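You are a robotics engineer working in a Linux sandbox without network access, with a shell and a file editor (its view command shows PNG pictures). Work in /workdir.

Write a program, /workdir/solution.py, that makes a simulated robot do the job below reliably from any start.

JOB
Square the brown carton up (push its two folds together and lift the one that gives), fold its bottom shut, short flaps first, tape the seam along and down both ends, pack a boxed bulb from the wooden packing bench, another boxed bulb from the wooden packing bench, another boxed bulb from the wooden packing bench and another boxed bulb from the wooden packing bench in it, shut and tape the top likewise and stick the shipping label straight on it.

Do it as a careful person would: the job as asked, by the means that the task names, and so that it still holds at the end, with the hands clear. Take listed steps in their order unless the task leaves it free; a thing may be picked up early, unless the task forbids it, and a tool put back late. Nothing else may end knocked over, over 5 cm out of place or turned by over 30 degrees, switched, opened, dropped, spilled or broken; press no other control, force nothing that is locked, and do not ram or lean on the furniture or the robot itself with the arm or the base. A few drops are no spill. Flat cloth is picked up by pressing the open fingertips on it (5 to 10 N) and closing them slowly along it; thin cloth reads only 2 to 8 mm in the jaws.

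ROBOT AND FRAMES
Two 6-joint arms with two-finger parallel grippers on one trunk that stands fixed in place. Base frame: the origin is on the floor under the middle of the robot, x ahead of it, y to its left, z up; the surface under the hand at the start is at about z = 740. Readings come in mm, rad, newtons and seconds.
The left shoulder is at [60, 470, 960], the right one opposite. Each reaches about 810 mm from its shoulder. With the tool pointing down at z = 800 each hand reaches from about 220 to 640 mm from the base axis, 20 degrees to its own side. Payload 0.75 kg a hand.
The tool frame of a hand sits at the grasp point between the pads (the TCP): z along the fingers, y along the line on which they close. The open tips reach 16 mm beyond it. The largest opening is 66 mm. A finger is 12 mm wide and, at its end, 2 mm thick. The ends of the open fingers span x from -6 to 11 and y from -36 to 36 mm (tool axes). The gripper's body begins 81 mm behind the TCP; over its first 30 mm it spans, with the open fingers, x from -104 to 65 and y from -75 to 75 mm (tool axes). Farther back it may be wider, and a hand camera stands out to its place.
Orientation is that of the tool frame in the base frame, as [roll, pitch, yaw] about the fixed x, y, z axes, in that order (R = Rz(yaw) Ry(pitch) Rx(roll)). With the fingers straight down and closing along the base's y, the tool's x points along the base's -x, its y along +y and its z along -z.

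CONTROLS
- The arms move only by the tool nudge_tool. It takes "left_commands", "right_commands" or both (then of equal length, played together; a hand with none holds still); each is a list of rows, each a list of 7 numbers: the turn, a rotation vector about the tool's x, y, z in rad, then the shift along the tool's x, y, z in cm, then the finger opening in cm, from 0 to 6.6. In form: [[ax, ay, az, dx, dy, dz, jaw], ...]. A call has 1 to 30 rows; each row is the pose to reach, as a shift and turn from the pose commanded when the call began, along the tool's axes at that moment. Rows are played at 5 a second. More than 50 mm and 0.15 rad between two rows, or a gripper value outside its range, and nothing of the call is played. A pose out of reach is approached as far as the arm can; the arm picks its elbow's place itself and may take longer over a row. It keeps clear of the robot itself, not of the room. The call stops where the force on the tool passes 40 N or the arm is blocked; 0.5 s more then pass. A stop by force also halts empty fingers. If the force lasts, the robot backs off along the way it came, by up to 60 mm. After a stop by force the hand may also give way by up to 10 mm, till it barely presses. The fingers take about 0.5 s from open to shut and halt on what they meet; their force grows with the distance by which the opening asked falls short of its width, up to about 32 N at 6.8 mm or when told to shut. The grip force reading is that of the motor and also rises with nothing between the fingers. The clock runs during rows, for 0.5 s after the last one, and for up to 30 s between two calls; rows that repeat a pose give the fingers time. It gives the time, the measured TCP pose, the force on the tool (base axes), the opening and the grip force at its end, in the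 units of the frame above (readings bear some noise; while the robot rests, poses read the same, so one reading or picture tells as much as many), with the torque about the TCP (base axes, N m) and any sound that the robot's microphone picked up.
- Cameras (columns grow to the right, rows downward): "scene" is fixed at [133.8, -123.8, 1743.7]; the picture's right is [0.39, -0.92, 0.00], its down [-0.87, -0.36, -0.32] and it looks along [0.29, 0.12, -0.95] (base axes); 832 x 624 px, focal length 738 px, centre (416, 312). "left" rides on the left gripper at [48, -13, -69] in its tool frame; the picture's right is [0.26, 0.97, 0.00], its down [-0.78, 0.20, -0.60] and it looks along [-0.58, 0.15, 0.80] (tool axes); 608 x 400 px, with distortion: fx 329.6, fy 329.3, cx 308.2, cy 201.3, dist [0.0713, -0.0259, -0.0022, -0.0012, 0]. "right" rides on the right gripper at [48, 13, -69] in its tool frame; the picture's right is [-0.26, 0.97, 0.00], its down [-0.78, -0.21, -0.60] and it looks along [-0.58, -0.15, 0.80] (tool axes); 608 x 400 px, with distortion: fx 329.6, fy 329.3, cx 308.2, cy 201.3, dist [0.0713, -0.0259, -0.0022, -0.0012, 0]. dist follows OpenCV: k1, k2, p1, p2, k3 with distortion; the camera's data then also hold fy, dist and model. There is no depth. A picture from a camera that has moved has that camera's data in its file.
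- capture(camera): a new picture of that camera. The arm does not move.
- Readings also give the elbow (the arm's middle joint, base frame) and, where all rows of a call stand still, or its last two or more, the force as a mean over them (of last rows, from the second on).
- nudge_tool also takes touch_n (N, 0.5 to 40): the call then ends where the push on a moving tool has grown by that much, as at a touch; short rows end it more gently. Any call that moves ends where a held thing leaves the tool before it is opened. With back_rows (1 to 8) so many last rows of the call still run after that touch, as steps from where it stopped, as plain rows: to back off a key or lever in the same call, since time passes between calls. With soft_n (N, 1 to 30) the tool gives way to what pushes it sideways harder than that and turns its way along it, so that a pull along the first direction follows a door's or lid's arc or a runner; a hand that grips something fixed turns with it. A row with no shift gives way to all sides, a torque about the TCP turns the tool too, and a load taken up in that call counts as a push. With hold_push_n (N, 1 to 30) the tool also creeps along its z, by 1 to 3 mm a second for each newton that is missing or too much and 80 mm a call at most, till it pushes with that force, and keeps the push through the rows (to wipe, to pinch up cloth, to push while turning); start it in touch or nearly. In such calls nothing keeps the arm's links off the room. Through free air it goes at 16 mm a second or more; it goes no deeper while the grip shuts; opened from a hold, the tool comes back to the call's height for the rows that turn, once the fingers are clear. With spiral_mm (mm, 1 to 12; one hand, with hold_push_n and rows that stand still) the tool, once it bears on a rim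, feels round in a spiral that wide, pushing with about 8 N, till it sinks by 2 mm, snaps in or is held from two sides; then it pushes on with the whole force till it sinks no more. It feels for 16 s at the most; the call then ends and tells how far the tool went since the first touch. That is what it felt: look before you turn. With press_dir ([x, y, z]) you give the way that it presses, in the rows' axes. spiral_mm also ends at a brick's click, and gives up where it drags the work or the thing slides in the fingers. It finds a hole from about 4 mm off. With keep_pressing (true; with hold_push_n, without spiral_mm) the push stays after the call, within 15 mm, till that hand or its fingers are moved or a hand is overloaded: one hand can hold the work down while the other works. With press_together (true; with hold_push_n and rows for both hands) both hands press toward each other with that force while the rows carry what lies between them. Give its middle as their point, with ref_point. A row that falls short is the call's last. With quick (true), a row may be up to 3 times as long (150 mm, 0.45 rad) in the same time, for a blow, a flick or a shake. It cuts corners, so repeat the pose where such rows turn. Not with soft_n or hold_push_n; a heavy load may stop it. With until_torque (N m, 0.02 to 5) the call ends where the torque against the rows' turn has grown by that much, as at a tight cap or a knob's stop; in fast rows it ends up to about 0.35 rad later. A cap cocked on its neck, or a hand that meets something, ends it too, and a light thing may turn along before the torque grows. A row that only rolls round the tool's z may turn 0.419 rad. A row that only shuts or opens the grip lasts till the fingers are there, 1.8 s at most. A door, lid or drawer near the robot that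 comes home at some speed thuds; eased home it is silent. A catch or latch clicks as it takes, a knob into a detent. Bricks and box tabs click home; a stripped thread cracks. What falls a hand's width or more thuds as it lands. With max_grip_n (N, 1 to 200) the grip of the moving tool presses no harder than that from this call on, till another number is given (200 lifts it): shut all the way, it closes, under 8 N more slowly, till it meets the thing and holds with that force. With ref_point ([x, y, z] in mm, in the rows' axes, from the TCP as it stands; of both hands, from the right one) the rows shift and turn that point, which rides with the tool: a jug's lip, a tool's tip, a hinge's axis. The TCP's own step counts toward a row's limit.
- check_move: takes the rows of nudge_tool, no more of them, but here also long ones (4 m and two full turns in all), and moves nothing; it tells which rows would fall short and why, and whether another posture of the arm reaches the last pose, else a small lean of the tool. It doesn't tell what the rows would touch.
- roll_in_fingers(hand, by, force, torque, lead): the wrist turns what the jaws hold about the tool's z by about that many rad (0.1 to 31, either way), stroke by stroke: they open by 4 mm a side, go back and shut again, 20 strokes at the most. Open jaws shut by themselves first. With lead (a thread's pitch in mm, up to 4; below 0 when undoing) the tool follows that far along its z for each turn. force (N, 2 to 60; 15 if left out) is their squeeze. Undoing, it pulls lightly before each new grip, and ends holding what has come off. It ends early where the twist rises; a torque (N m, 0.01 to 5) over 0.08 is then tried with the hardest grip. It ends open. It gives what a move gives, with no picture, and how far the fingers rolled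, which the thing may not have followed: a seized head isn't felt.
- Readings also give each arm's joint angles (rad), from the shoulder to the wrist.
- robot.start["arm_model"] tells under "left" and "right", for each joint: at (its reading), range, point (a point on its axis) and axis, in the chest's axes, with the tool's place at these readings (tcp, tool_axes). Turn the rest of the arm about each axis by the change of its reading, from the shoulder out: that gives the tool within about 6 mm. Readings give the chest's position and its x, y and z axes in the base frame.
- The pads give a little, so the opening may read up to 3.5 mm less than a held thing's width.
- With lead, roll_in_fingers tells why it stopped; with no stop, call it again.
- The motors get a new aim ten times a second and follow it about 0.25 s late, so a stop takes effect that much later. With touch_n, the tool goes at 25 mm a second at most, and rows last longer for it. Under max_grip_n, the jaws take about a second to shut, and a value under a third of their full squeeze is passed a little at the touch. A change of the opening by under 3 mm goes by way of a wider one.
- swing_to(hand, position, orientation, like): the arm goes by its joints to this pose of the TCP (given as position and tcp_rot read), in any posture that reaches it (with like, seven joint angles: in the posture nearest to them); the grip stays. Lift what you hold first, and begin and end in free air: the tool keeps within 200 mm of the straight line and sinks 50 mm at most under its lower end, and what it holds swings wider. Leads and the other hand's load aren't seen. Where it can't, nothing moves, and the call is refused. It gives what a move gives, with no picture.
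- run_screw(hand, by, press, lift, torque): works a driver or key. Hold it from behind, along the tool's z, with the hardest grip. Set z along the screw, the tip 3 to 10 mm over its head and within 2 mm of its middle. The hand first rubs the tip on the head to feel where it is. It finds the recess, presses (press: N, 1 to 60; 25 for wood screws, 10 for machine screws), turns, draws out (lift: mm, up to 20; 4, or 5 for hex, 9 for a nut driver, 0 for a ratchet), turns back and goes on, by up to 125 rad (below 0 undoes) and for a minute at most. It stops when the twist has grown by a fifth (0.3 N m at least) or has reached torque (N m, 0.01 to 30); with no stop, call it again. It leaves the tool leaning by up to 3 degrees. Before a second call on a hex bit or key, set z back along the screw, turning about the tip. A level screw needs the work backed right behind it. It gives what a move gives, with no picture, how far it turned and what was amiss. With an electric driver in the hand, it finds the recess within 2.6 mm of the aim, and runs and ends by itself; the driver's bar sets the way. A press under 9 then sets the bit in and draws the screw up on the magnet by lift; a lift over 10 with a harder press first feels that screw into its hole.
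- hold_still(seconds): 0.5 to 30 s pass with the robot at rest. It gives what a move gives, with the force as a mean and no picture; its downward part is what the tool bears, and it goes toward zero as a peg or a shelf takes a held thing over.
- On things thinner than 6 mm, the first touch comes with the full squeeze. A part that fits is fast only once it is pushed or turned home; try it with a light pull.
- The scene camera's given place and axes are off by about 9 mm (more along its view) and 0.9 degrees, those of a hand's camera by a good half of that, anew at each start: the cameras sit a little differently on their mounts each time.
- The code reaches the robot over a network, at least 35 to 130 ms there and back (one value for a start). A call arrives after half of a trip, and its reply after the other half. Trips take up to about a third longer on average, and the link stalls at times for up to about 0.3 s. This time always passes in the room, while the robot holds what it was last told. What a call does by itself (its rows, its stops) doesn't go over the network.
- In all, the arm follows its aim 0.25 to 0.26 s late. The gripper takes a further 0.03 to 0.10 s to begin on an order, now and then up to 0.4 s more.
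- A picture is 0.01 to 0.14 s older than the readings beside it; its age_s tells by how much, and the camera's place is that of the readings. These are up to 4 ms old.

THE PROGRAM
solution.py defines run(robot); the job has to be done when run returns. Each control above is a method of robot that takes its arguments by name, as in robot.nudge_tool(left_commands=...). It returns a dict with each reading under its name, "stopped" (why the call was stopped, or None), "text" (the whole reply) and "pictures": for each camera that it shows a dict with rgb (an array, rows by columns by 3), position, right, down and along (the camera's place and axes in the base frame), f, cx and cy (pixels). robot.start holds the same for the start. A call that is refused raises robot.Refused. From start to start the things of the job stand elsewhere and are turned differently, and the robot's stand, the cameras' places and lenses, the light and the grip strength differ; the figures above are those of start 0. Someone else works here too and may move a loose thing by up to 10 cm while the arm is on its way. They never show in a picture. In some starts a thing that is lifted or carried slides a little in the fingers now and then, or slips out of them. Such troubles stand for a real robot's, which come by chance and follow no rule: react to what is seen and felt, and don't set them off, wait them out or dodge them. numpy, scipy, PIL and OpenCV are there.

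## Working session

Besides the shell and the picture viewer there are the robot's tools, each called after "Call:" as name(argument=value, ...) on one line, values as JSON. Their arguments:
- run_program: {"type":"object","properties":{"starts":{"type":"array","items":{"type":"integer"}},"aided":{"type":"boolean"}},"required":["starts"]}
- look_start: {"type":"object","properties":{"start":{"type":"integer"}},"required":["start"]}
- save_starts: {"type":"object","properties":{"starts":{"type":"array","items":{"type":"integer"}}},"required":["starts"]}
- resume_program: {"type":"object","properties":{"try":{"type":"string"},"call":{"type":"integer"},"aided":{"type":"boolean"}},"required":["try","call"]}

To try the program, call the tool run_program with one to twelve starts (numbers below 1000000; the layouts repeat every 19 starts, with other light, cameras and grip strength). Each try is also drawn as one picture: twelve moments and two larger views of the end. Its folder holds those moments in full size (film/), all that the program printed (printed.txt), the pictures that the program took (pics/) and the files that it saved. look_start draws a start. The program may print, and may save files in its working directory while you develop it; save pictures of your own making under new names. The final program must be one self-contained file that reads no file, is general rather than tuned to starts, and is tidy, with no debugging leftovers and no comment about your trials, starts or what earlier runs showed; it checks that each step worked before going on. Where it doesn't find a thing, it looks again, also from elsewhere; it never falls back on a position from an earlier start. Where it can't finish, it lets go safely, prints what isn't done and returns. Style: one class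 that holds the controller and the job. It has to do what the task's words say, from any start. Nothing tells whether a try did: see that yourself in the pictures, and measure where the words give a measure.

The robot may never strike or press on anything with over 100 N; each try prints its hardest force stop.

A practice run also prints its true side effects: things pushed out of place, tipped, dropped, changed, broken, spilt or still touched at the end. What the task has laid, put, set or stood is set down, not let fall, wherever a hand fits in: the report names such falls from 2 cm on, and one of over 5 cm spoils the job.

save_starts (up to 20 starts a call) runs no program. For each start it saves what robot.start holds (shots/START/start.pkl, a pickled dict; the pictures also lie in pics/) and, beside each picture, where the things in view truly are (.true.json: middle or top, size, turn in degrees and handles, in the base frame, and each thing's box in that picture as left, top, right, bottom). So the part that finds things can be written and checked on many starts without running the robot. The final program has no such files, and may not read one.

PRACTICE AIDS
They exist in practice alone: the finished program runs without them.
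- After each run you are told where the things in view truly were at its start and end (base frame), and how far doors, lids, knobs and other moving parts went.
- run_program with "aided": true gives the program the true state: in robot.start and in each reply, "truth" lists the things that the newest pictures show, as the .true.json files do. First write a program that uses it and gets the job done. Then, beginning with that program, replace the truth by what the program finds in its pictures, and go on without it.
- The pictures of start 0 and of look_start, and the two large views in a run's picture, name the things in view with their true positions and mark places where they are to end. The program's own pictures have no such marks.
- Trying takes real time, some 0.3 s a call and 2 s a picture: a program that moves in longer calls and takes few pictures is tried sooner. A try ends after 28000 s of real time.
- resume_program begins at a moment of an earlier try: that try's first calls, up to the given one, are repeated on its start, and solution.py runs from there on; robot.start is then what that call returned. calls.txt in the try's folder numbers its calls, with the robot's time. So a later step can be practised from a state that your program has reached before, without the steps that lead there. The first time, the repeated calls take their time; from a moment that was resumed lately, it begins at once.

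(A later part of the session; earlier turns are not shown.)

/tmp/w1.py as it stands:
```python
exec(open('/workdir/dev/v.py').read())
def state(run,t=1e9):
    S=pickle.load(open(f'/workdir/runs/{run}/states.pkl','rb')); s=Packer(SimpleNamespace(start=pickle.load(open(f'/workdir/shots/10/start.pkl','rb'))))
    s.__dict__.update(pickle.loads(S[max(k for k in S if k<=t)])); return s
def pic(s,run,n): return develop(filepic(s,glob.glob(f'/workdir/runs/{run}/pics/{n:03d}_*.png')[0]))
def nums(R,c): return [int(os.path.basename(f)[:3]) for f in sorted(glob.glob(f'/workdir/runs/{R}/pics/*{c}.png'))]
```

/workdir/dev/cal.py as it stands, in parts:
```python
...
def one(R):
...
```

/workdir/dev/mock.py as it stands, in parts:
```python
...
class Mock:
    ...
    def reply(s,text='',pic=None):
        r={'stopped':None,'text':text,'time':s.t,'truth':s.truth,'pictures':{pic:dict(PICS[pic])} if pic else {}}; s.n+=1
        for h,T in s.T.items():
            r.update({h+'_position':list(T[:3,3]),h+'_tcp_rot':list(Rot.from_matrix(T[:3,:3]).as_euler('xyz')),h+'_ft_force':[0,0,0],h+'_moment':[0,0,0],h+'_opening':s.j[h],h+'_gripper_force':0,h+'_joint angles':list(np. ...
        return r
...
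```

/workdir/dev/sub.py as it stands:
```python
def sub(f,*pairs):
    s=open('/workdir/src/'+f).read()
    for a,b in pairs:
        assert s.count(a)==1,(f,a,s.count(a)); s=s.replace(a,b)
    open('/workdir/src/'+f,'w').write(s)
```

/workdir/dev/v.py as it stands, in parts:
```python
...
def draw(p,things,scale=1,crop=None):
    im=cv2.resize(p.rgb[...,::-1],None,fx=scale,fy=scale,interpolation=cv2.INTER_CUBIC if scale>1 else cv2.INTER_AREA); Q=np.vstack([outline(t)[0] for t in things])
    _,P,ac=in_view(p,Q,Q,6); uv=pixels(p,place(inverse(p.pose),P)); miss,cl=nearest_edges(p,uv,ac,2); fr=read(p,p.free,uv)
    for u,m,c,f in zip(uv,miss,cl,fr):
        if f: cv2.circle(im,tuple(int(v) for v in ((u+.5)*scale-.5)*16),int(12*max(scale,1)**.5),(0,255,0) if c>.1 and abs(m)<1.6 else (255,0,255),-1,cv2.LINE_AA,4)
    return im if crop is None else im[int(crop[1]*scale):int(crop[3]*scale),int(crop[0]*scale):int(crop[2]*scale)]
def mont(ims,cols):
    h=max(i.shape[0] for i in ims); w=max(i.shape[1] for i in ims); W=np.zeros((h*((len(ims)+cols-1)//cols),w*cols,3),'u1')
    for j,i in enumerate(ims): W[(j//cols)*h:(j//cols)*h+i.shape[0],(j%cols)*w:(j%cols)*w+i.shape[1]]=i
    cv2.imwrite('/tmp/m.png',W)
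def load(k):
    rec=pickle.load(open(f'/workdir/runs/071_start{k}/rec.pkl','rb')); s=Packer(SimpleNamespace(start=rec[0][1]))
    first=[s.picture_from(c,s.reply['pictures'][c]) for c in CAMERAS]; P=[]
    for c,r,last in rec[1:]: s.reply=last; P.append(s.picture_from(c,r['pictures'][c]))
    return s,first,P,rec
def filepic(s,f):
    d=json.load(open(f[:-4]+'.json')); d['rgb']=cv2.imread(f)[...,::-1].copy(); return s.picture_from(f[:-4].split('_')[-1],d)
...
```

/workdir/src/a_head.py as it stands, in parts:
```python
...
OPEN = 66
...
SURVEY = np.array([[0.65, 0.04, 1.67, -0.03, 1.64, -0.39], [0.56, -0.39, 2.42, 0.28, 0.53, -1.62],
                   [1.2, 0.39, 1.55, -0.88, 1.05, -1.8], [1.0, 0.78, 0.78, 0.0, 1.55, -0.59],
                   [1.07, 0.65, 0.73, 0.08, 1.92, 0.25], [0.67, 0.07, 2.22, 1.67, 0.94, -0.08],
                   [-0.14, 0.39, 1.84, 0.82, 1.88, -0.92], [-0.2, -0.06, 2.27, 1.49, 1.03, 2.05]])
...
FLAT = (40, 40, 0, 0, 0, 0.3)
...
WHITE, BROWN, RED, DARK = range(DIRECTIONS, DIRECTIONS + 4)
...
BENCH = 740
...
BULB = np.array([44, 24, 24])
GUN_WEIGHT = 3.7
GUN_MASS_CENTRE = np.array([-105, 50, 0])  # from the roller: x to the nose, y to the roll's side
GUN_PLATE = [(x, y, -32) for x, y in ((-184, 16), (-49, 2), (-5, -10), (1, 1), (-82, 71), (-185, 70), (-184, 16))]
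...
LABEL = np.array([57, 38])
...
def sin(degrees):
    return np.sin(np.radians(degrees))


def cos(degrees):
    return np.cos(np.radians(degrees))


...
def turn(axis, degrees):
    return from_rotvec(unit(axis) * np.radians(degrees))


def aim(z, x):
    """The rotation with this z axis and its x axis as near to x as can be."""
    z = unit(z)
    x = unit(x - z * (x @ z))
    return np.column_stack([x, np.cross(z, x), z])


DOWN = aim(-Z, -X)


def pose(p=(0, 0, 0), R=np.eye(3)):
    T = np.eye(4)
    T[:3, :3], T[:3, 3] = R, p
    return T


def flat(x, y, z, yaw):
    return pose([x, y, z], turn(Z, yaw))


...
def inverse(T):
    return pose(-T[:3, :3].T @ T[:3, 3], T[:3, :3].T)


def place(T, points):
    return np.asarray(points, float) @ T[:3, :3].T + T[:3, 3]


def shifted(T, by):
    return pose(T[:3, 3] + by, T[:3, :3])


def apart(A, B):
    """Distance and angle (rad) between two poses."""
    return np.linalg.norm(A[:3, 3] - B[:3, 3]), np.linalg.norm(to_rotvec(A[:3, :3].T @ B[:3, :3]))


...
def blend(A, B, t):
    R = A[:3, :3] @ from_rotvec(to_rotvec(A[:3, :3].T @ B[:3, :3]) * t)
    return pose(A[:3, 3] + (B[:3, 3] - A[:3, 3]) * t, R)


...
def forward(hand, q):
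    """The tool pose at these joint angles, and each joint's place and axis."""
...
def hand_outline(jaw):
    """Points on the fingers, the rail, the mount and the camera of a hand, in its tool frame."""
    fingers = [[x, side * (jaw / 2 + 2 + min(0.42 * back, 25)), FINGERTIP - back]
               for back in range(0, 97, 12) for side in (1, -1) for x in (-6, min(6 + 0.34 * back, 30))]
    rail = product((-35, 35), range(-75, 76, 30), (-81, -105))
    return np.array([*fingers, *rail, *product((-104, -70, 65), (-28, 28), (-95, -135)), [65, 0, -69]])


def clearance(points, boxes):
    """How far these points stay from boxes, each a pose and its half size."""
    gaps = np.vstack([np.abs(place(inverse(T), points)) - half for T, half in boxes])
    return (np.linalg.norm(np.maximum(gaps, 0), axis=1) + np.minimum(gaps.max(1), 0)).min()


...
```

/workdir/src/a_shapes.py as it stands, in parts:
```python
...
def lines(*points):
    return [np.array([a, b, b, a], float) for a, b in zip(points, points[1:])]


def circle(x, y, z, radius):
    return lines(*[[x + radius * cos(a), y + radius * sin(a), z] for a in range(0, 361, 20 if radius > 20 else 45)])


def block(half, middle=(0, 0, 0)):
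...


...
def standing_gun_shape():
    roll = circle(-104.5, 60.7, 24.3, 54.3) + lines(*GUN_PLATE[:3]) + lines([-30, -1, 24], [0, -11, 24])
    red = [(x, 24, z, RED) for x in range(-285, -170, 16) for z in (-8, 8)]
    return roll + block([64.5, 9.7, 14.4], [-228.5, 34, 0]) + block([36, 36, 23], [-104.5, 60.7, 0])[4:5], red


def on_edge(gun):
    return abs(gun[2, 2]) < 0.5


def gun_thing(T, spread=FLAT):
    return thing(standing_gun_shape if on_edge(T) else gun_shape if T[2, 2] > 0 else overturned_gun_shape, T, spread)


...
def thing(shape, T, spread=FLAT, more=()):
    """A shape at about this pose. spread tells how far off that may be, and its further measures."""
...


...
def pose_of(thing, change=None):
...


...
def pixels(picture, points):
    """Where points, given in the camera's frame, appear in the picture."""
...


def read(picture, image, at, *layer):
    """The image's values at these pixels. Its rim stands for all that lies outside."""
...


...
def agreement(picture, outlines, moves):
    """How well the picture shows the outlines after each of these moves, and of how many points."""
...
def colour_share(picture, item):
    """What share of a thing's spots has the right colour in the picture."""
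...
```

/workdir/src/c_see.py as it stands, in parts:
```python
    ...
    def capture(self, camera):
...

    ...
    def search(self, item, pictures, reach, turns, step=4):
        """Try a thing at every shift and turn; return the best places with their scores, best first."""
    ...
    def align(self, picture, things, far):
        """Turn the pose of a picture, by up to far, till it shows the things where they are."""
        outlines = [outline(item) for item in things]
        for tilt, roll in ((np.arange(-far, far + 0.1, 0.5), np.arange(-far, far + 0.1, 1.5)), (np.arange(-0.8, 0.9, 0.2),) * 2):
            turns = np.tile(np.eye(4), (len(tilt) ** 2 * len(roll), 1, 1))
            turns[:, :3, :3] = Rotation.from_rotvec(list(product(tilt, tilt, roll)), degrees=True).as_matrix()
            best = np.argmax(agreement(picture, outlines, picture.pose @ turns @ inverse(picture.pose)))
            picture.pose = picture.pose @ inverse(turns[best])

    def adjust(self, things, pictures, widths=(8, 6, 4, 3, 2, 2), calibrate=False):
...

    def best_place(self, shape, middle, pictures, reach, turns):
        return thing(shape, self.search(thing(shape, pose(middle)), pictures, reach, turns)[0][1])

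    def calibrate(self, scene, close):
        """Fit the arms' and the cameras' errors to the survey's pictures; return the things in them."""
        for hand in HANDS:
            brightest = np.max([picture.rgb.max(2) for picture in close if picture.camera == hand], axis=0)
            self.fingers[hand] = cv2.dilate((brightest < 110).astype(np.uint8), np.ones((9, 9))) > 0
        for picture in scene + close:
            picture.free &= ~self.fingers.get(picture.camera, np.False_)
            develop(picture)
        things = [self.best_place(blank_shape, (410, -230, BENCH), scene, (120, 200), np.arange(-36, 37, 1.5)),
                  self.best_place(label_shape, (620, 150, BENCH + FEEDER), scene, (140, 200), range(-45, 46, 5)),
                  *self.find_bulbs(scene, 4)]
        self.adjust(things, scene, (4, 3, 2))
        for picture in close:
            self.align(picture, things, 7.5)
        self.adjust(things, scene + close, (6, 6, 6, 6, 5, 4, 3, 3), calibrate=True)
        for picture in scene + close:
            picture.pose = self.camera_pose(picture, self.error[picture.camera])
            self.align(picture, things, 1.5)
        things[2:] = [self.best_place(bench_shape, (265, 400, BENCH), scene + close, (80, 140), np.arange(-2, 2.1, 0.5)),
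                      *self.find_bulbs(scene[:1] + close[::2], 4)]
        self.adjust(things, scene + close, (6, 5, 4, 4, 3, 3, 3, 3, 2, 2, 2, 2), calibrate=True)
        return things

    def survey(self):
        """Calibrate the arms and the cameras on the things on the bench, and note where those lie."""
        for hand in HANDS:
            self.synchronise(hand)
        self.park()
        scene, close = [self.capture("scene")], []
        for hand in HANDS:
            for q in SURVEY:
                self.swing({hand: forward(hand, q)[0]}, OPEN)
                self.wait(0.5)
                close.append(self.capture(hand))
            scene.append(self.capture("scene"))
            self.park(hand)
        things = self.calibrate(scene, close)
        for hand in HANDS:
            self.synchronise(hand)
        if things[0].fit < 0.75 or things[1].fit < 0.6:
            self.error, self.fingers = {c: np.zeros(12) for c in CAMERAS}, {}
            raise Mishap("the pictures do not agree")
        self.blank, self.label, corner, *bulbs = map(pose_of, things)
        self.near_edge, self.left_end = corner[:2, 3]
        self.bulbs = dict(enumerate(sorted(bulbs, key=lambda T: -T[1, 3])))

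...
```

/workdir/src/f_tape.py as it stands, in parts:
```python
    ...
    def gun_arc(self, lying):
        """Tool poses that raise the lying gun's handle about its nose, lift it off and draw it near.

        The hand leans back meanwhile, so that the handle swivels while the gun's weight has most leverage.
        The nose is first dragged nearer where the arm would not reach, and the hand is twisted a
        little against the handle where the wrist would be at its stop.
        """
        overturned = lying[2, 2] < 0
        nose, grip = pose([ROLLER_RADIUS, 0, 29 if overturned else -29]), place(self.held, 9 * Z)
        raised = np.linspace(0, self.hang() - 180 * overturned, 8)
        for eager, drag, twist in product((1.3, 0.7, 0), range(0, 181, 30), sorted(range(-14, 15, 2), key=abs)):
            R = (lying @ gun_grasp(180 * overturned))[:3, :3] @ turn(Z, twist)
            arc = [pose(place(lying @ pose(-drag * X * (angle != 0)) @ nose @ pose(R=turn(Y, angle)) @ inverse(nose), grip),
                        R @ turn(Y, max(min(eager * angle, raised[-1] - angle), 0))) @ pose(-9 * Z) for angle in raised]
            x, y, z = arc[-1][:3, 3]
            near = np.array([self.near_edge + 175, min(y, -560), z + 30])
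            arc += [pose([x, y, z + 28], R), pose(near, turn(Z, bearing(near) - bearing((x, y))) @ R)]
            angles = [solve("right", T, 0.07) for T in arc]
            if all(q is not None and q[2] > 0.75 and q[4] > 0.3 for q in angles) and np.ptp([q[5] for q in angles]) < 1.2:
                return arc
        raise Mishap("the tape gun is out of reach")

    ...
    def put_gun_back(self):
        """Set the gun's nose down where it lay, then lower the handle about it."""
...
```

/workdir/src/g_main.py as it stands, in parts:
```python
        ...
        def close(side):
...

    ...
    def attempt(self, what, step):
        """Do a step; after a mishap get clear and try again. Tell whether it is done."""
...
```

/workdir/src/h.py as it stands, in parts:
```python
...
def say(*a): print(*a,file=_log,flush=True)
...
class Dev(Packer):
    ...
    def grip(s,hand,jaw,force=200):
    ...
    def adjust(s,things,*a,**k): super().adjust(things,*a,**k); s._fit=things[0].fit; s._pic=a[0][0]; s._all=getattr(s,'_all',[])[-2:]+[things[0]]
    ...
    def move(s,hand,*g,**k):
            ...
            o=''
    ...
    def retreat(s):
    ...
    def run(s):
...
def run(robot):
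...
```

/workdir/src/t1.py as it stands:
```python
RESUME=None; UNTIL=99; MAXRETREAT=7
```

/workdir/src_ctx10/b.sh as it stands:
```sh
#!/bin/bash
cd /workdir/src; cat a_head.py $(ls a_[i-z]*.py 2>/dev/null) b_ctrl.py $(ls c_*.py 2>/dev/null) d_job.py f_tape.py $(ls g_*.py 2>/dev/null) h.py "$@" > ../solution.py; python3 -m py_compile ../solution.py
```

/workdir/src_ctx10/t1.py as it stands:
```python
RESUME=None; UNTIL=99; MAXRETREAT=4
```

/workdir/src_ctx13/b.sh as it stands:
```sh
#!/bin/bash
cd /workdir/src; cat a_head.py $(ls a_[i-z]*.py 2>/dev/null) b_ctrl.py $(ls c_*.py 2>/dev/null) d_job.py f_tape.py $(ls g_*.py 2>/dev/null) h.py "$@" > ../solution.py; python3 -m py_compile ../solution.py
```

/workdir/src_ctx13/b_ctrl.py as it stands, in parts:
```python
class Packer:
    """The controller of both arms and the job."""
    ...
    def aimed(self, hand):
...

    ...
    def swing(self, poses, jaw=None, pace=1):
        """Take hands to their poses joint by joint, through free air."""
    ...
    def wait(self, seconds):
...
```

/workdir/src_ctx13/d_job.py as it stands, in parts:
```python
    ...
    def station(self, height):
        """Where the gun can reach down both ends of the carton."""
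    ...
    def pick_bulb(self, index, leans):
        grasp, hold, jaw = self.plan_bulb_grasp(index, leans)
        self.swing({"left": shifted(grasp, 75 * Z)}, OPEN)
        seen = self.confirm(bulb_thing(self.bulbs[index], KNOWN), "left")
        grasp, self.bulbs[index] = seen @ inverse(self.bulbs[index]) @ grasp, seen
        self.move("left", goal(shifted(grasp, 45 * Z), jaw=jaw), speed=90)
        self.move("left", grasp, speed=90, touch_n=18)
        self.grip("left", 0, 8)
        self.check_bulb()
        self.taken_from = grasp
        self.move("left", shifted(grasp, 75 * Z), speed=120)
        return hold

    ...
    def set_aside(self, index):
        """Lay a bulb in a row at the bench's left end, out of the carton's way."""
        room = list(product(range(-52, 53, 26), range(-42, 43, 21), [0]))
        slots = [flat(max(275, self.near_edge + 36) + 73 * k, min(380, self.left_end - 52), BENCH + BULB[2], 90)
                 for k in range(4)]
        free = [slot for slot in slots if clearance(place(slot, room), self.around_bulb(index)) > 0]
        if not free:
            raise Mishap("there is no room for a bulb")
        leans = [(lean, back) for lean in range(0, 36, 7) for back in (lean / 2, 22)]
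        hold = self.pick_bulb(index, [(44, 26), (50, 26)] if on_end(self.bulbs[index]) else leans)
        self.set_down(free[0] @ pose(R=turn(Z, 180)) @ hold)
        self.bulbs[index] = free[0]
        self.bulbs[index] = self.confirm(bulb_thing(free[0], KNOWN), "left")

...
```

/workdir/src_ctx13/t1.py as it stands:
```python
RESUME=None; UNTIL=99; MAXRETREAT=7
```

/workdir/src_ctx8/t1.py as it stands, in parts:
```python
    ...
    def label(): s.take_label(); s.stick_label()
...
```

View /tmp/m.png

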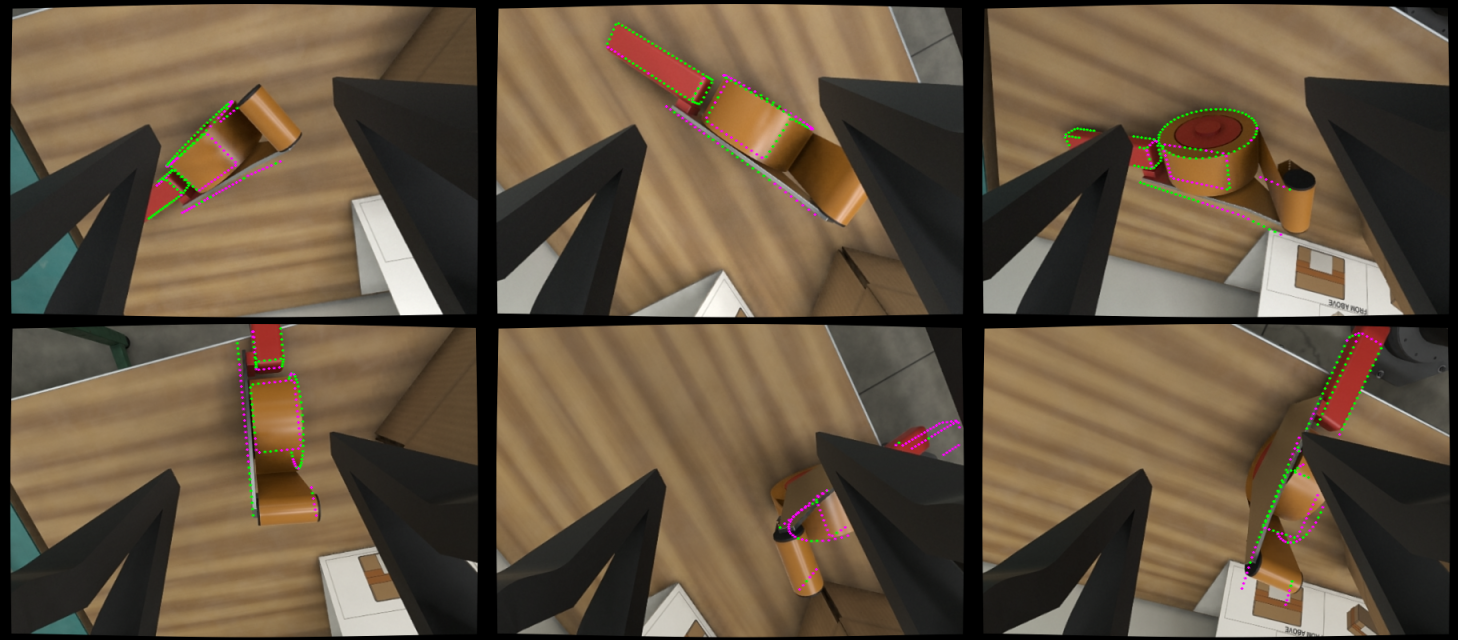

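```bash
cd /workdir/src; cat > /tmp/e2.py <<'E'
exec(open('/workdir/dev/sub.py').read())
sub('a_shapes.py',('''    roll = circle(-104.5, 60.7, 24.3, 54.3) + lines(*GUN_PLATE[:3]) + lines([-30, -1, 24], [0, -11, 24])
    red = [(x, 24, z, RED) for x in range(-285, -170, 16) for z in (-8, 8)]
    return roll + block([64.5, 9.7, 14.4], [-228.5, 34, 0]) + block([36, 36, 23], [-104.5, 60.7, 0])[4:5], red
''','''    rim = lines(*[[-104.5 + 54.3 * cos(a), 60.7 + 54.3 * sin(a), 24.3] for a in range(200, 341, 20)])
    red = [(x, 24, z, RED) for x in range(-285, -170, 16) for z in (-8, 8)]
    return rim + lines([-184, 16, -28], [-49, 2, -28]) + block([64.5, 9.7, 14.4], [-228.5, 34, 0]), red
'''))
E
python3 /tmp/e2.py; cd ..; cat > /tmp/a6.py <<'E'
exec(open('/tmp/w1.py').read())
import re
ims=[]
J=[('091_start34',(481,484,487)),('085_start2',nums('085_start2','right')[-3:]),('091_start26',(312,)),('091_start29',(425,)),('091_start29',(440,))]
for R,ns in J:
    s=state(R); P=[]
    for n in ns:
        P.append(pic(s,R,n)); o=[]
        for h,Q in ((29, np.eye(3)), (150, turn(X, 90) @ turn(Z, 158)), (29, turn(X, 180))):
            gun=gun_thing(pose([540,-560,BENCH+h],Q),FLAT if h<100 else (40,40,6,.05,.05,.3)); sc,gun.guess=s.search(gun,P[-2:],(320,290),range(0,360,4),5)[0]
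            s.adjust([gun],P); o.append(f'{sc:.0f} {pose_of(gun)[:3,3].round()} fit {gun.fit:.2f} n {gun.count:.0f} c {colour_share(P[-1],gun):.2f}')
            if h==150: ims.append(draw(P[-1],[gun],.8))
        print(R,n,' | '.join(o))
mont(ims[:6],3)
E
python3 /tmp/a6.py; grep -i "tape gun" runs/085_start2/printed.txt | tail -2 | cut -c1-300
```

```text
091_start34 481 8 [ 705. -527.  769.] fit 0.41 n 69 c 0.00 | 17 [ 363. -502.  891.] fit 0.88 n 76 c 1.00 | 12 [ 560. -393.  769.] fit 0.56 n 43 c 1.00
091_start34 484 8 [ 470. -774.  769.] fit 0.38 n 252 c 0.32 | 42 [ 367. -496.  883.] fit 0.80 n 159 c 1.00 | 15 [ 472. -447.  769.] fit 0.24 n 139 c 1.00
091_start34 487 10 [ 375. -455.  769.] fit 0.25 n 406 c 0.36 | 39 [ 369. -494.  890.] fit 0.82 n 254 c 1.00 | 17 [ 492. -435.  769.] fit 0.35 n 223 c 0.60
085_start2 354 8 [ 676. -608.  769.] fit 0.50 n 50 c 0.00 | 16 [ 434. -490.  886.] fit 0.84 n 69 c 1.00 | 15 [ 516. -451.  769.] fit 0.47 n 76 c 0.92
085_start2 357 7 [ 323. -573.  769.] fit 0.33 n 115 c 0.67 | 16 [ 434. -489.  888.] fit 0.64 n 109 c 0.25 | 18 [ 499. -478.  769.] fit 0.40 n 124 c 1.00
085_start2 360 13 [ 465. -464.  769.] fit 0.37 n 283 c 0.88 | 26 [ 476. -469.  890.] fit 0.47 n 206 c 1.00 | 21 [ 518. -490.  769.] fit 0.37 n 233 c 0.63
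091_start26 312 44 [ 629. -592.  769.] fit 0.89 n 167 c 1.00 | 15 [ 599. -563.  889.] fit 0.50 n 100 c 0.75 | 13 [ 502. -454.  769.] fit 0.38 n 84 c 0.80
091_start29 425 39 [ 619. -552.  769.] fit 0.90 n 167 c 1.00 | 17 [ 591. -534.  889.] fit 0.53 n 100 c 1.00 | 10 [ 676. -313.  769.] fit 0.47 n 58 c 1.00
091_start29 440 39 [ 619. -552.  769.] fit 0.92 n 167 c 1.00 | 17 [ 595. -508.  889.] fit 0.55 n 107 c 0.88 | 10 [ 635. -470.  769.] fit 0.47 n 116 c 0.40
Trying to tape the bottom: the tape gun is not to be seen
Trying to tape the bottom: the tape gun is not to be seen
```

View /tmp/m.png

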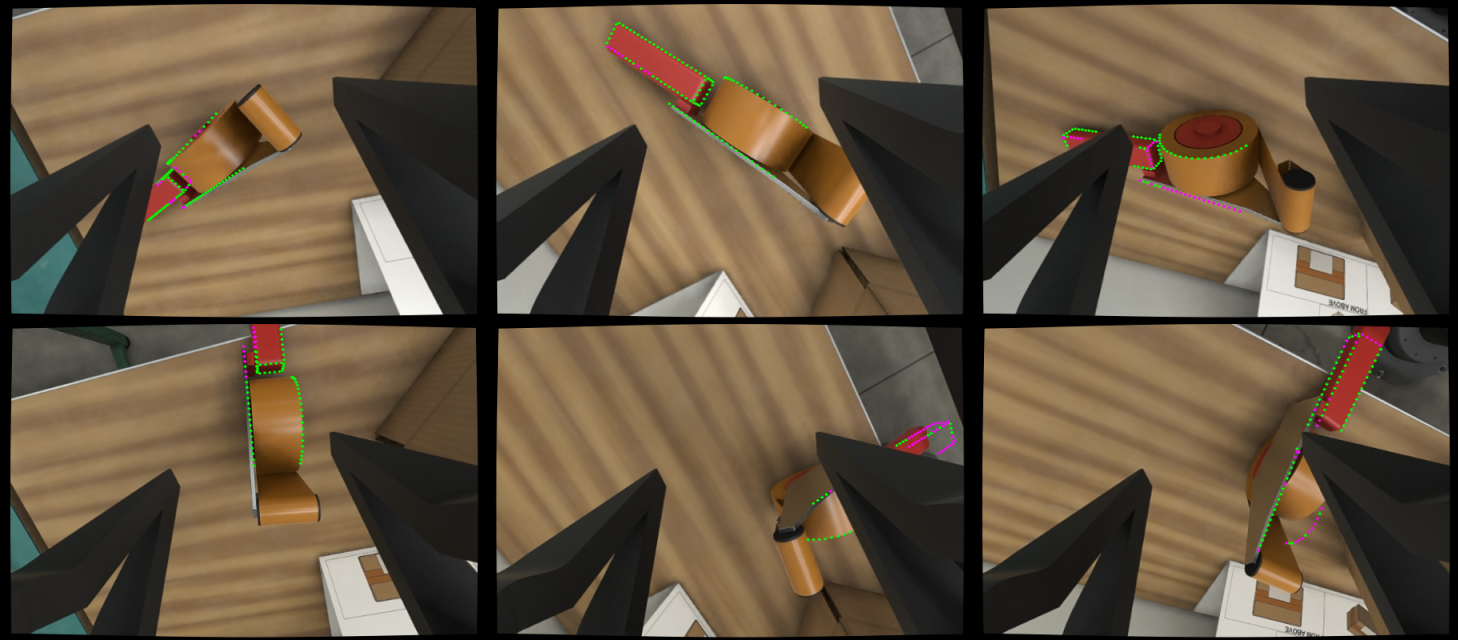

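```bash
cd /workdir; cat dev/cal.py; sed -n '/== 4/,/== 5/p' runs/091_start33/log.txt | cut -c1-150; grep -n "bench" runs/091_start33/log.txt; python3 dev/m.py 091_start30 3 0.6 - $(ls runs/091_start30/pics/*scene.png | sed -n 2,4p | xargs -n1 basename | cut -c1-3)
```

```text
exec(open('/workdir/dev/v.py').read())
from multiprocessing import Pool
def setq(s,h,T): s.reply[h+'_position']=T[:3,3]; s.reply[h+'_tcp_rot']=Rotation.from_matrix(T[:3,:3]).as_euler('xyz')
exec(os.environ.get('PRE',''))
def one(R):
    k=int(R.split('start')[1]); st=dict(pickle.load(open(f'/workdir/shots/{k%19}/start.pkl','rb'))); s=Packer(SimpleNamespace(start=st))
    S=pickle.load(open(f'/workdir/runs/{R}/states.pkl','rb')); s.on_tool=pickle.loads(S[min(S)])['on_tool']
    F=sorted(glob.glob(f'/workdir/runs/{R}/pics/*.png'))[3:22]; scene=[];close=[]
    for i,f in enumerate(F):
        for h in HANDS: setq(s,h,forward(h,SURVEY[-1])[0] if i=={'left':9,'right':18}[h] else pose([300,420*SIDE[h],1000],DOWN))
        (scene if 'scene' in f else close).append(filepic(s,f))
    t0=time.time(); th=s.calibrate(scene,close); b,bl,l=truth(k)
    e=[xyy(pose_of(th[0]))-xyy(b),xyy(pose_of(th[1]))-xyy(l)]
    return f"{R} fits {[round(t.fit*100) for t in th]} bench {xyy(pose_of(th[2]))} blank {e[0]} label {e[1]} \n     "+' '.join(str(np.round(s.error[c]*([1e3]*6+[1]*3+[1e3]*3)).astype(int)[6*(c=='scene'):].tolist()).replace(',','') for c in CAMERAS)
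if __name__=='__main__':
    for r in Pool(2).imap(one,[os.path.basename(d) for a in sys.argv[1:] for d in sorted(glob.glob(f'/workdir/runs/{a}*'))]): print(r)
== 4 move the bulbs out of the way 189.2
   confirm bulb_ (540 110 78) d [ 0.9 -0.3] -0.0 fit 0.97 31 tint 0.84 [97 64 63]
   grip left 51.4 7.1
   held bulb [-2 -5 1] tilt 1 miss [-3 4 0]
   T: dl=0 label[634 165 833]y-90t0
   confirm bulb_ (512 385 91) d [-2.7  5.4] 0.7 fit 1.0 21 tint 0.96 [100 100 68]
== 5 square the carton up 220.5
7:  bench 260 440 blank (442 -170 -0) label (628 164 -0) (363 215 176) (489 214 5) (357 120 3) (539 110 78) cpu 24
(1497, 374)
```

View /tmp/m.png

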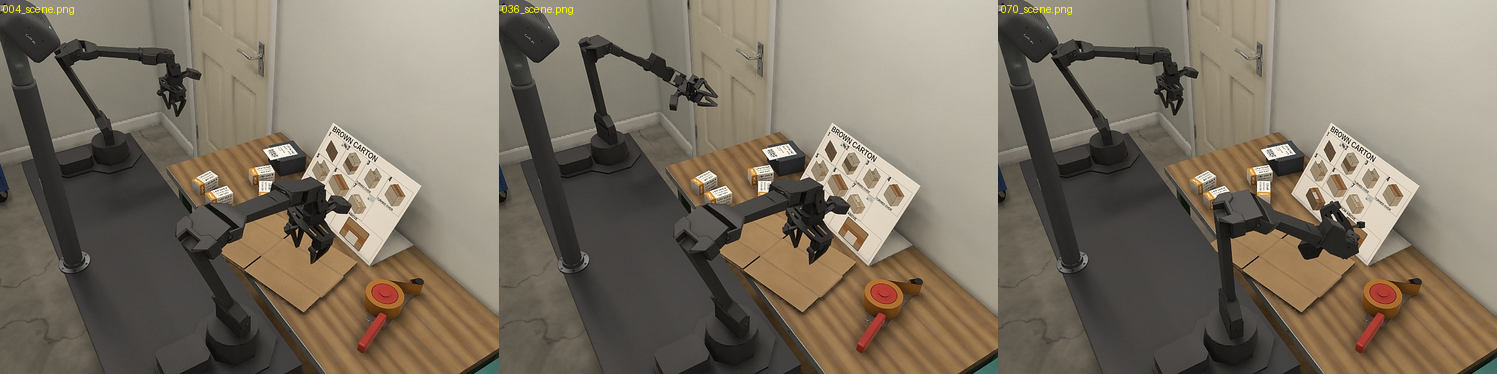

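```bash
cd /workdir; cat > /tmp/a7.py <<'E'
exec(open('/tmp/w1.py').read())
def setq(s,h,T): s.reply[h+'_position']=T[:3,3]; s.reply[h+'_tcp_rot']=Rotation.from_matrix(T[:3,:3]).as_euler('xyz')
G=np.array([[x,y,745] for x in range(260,560,15) for y in range(-400,250,15)])
for f in ['/workdir/runs/091_start30/pics/004_scene.png']+[sorted(glob.glob(f'/workdir/runs/0[78]*_start{k}/pics/00[3-9]_scene.png'))[-1] for k in (6,16,0)]:
    s=Packer(SimpleNamespace(start=dict(pickle.load(open('/workdir/shots/10/start.pkl','rb'))))); o=[]
    setq(s,'left',pose([300,420,1000],DOWN))
    for T in [pose([300,-420,1000],DOWN)]+[forward('right',q)[0] for q in SURVEY]+[pose([x,y,z],turn(Z,-30)@DOWN) for x,y,z in ((280,-720,1000),(230,-750,950),(330,-800,950))]:
        setq(s,'right',T); p=filepic(s,f); o.append(round(100*read(p,p.free,pixels(p,place(inverse(p.pose),G))).mean()))
    print(f[14:26],p.pose[:3,3].round(),o)
E
python3 /tmp/a7.py; python3 dev/m.py 091_start33 3 0.8 - $(grep -l . runs/091_start33/pics/*left.json | xargs -n1 basename | cut -c1-3 | sed -n '19,21p')
```

```text
091_start30/ [ -313. -1163.  1932.] [46, 55, 53, 67, 67, 69, 54, 59, 40, 37, 34, 57]
076_start6/p [  76. -787. 1411.] [52, 83, 49, 96, 88, 95, 68, 24, 25, 4, 10, 1]
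085_start16/ [   27. -1046.  1697.] [39, 70, 54, 90, 86, 94, 65, 33, 34, 31, 63, 46]
088_start0/p [ 134. -124. 1744.] [100, 77, 87, 74, 45, 42, 67, 100, 100, 100, 100, 100]
(1458, 320)
```

View /tmp/m.png

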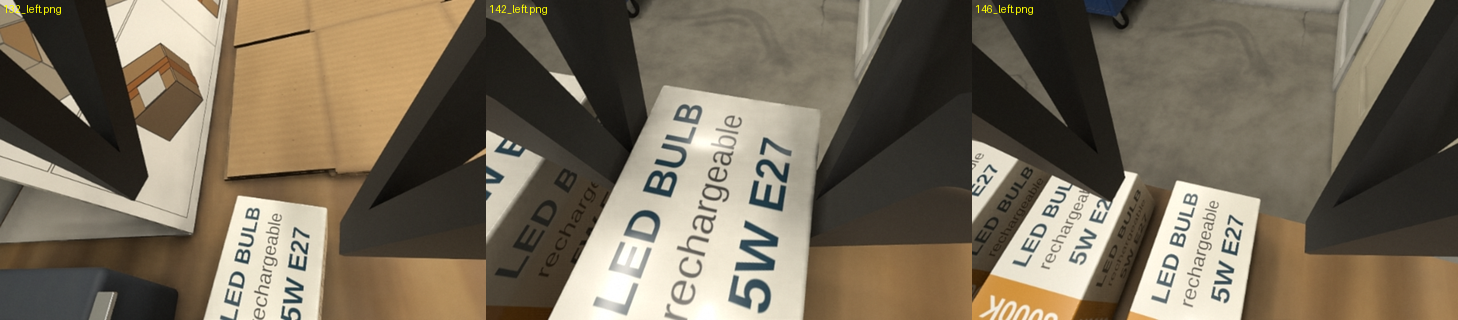

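```bash
cd /workdir/src; cat > /tmp/e3.py <<'E'
exec(open('/workdir/dev/sub.py').read())
sub('a_shapes.py',('''    return thing(standing_gun_shape if on_edge(T) else gun_shape if''','''    if on_edge(T):
        return thing(standing_gun_shape, T, np.add(spread, (0, 0, 6, 0.05, 0.05, 0)))
    return thing(gun_shape if'''))
sub('d_job.py',('''        self.move("left", shifted(grasp, 75 * Z), speed=120)
        return hold''','''        under_label = 22 - clearance(place(seen, BULB_ROOM * 0.8), [(self.label, [*LABEL, 100])])
        away = -np.clip(under_label, 0, 25) * self.label[:3, 0]
        self.move("left", shifted(grasp, away + 14 * Z), shifted(grasp, away + 75 * Z), speed=120)
        return hold'''),
('''        room = list(product(range(-52, 53, 26), range(-42, 43, 21), [0]))
''',''),('place(slot, room)','place(slot, BULB_ROOM)'))
sub('a_head.py',('GUN_WEIGHT = 3.7','BULB_ROOM = np.array(list(product(range(-52, 53, 26), range(-42, 43, 21), [0])))  # with the fingers beside it\nGUN_WEIGHT = 3.7'))
sub('c_see.py',('''            for q in SURVEY:
                self.swing({hand: forward(hand, q)[0]}, OPEN)
                self.wait(0.5)
                close.append(self.capture(hand))
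            scene.append(self.capture("scene"))
''','''            for index, q in enumerate(SURVEY):
                self.swing({hand: forward(hand, q)[0]}, OPEN)
                self.wait(0.5)
                close.append(self.capture(hand))
                if index == 4 or (hand, index) == ("right", 2):
                    scene.append(self.capture("scene"))
'''),
('''till it shows the things where they are."""''','''till it shows the things where they are; tell how well."""'''),
('''            best = np.argmax(agreement(picture, outlines, picture.pose @ turns @ inverse(picture.pose)))
            picture.pose = picture.pose @ inverse(turns[best])
''','''            scores = agreement(picture, outlines, picture.pose @ turns @ inverse(picture.pose))
            picture.pose = picture.pose @ inverse(turns[scores.argmax()])
        return scores.max()
'''),
('''    def best_place(self, shape, middle, pictures, reach, turns):
        return thing(shape, self.search(thing(shape, pose(middle)), pictures, reach, turns)[0][1])
''','''    def best_place(self, shape, middle, pictures, reach, turns, witnesses=()):
        """The place of a thing in these pictures. Of close rivals, witnesses with doubtful poses pick one."""
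        places, rivals = self.search(thing(shape, pose(middle)), pictures, reach, turns), []
        for score, T in places:
            if len(rivals) < 8 and score >= 0.6 * places[0][0] and all(apart(T, other.guess)[0] > 25 for other in rivals):
                rivals.append(thing(shape, T))
                rivals[-1].merit = score + sum(self.align(copy(picture), rivals[-1:], 6) for picture in witnesses)
        return max(rivals, key=lambda rival: rival.merit)
'''),
('scene, (120, 200), np.arange(-36, 37, 1.5)),','scene, (120, 200), np.arange(-36, 37, 1.5), close),'),
('scene, (140, 200), range(-45, 46, 5)),','scene, (140, 200), range(-45, 46, 5), close),'))
E
python3 /tmp/e3.py; cd ..; time python3 dev/cal.py 091_start30 085_start16 091_start26 091_start19
```

```text
091_start30 fits [97, 99, 82, 97, 96, 94, 96] bench [253.1 438.2  -0.1] blank [-2.8 -1.   0.1] label [-2.9 -2.7 -0.5] 
     [-7 -3 1 29 5 28 0 -1 -1 2 0 -2] [2 1 0 -11 12 26 2 -1 9 4 -7 -4] [3 -5 13 7 0 -10]
085_start16 fits [93, 94, 95, 91, 89, 91, 94] bench [256.6 341.1   0.3] blank [4.4 3.4 0.5] label [0.9 4.4 0.6] 
     [21 1 -4 -70 -4 32 -2 -3 0 4 -1 -2] [11 4 -3 -18 -26 -9 4 3 -1 -1 -2 -3] [-3 -10 18 9 2 9]
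091_start26 fits [97, 100, 96, 96, 89, 96, 96] bench [205.5 390.1  -0.6] blank [-5.8 -0.7 -0.6] label [-3.4 -2.3 -1.1] 
     [29 1 3 -63 -15 5 -2 -1 12 0 -2 -1] [-12 -2 -1 19 35 41 1 -4 -3 -5 1 2] [-14 3 -12 0 -1 20]
091_start19 fits [97, 100, 100, 94, 97, 92, 95] bench [203.4 391.3  -0.1] blank [-2.3  1.8 -0. ] label [-2.6  1.3 -0.1] 
     [15 4 0 -46 3 -23 3 -4 7 -6 5 4] [7 0 0 -15 1 18 -3 -2 4 3 6 7] [-9 -2 -8 -10 -2 -2]
real	1m10.475s
user	2m19.012s
sys	0m0.576s
```

```bash
cd /workdir/src; ./b.sh t1.py; cat ../dev/allk.sh; ../dev/allk.sh 0 1 3 10 2>&1 | cut -c1-170 | head -60
```

```text
#!/bin/bash
cd /workdir/src; for k in ${@:-$(seq 0 18)}; do echo "K=$k $(K=$k python3 ../dev/mock.py 10 2>&1 | grep -v "^==\|spread_flaps\|put_gun_back.*gun low\|tape shows\|press_down.*hands\|mock done\|take_label.*feeder\|press:.*hands\|stick_label.*hands\|left carton [5-9]" | sed 's/  ! //; s/bulb[0-3]/b/g; s/left /L/g; s/right /R/g' | grep -v "[a-z] \([6-9]\|10\)$" | cut -c1-110 | head -9 | tr '\n' '|')"; done
K=0 take_gun:1390 gun low 15|carry:1209 Lplat 3|take_gun:1390 gun low 15|
K=1 square:1171 Lb 5; Lb 5|take_gun:1390 gun low 15|take_gun:1390 gun low 15|
K=3 take_gun:1390 gun low 15|put_gun_back:1543 Rjoints [-0.21  0.15  0.98  0.    1.37  2.98] [-0.07  0.57  1.63  0.    1.59  3.  ]|take_gun:1390 gun low 15|put_gun_back:1
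K=10 take_gun:1387 Rplat -2|take_gun:1390 gun low 15|put_gun_back:1543 Rjoints [-0.23 -0.02  1.31 -0.    1.32  2.98] [ 0.03  0.37  1.84 -0.    1.46  3.  ]|carry:1209 Lpla
```

```bash
cd /workdir/src; cat > /tmp/e4.py <<'E'
exec(open('/workdir/dev/sub.py').read())
sub('f_tape.py',('''            if all(q is not None and q[2] > 0.75 and q[4] > 0.3 for q in angles) and np.ptp([q[5] for q in angles]) < 1.2:
                return arc''','''            if all(q is not None and q[2] > 0.75 and q[4] > 0.3 for q in angles) and np.ptp([q[5] for q in angles]) < 1.2:
                if not eager or clearance(np.vstack([place(T, hand_outline(24)) for T in arc]), [STAND]) > 25:
                    return arc'''))
sub('a_head.py',('DOWN = aim(-Z, -X)\n\n\n',''),('def flat(x, y','''DOWN = aim(-Z, -X)
STAND = pose([0, 0, 800]), (160, 620, 90)  # what the arms stand on


def flat(x, y'''))
E
python3 /tmp/e4.py; ./b.sh t1.py;  ../dev/allk.sh 10 5 2>&1 | cut -c1-370 | head
cat > t3.py <<'E'
RESUME=None; UNTIL=0; MAXRETREAT=9
def go(s):
    s.run(); s.carton=s.station(136)
    for i in range(4):
        say('== fetch',i,round(s.reply['time']))
        if not s.attempt('fetch',s.fetch_gun): return say('FAILED')
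        if i==3: s.put_gun_back(); break
        if i==1: s.swing({'right':s.gun_arc(s.gun_home)[-1]},pace=.7)
        if i==2: s.swing({'right':blend(s.aimed('right'),s.gun_arc(s.gun_home)[-1],.5)},pace=.7)
        try: s.grip('right',OPEN)
        except Mishap: pass
        s.wait(1); Packer.retreat(s)
    s.attempt('tidy',s.tidy_gun); say('== end',round(s.reply['time']))
E
./b.sh t3.py
```

```text
K=10 take_gun:1392 Rjoints [-0.27 -0.07  1.35  0.    1.35  2.98] [0.03 0.33 1.86 0.   1.47 3.  ]; gun low 15|put_gun_back:1545 Rjoints [-0.23 -0.02  1.31 -0.    1.32  2.98] [ 0.03  0.37  1.84 -0.    1.46  3.  ]|carry:1210 Lplat 3|take_gun:1392 Rjoints [-0.27 -0.07  1.35  0.    1.35  2.98] [0.03 0.33 1.86 0.   1.47 3.  ]; gun low 15|put_gun_back:1545 Rjoints [-0.23 -0.
K=5 take_gun:1392 gun low 15|put_gun_back:1545 Rjoints [-0.21  0.15  0.98  0.    1.37  2.98] [-0.07  0.57  1.63  0.    1.59  3.  ]|take_gun:1392 gun low 15|put_gun_back:1545 Rjoints [-0.21  0.15  0.98 -0.    1.35  2.98] [-0.07  0.58  1.64  0.    1.58  3.  ]|
```

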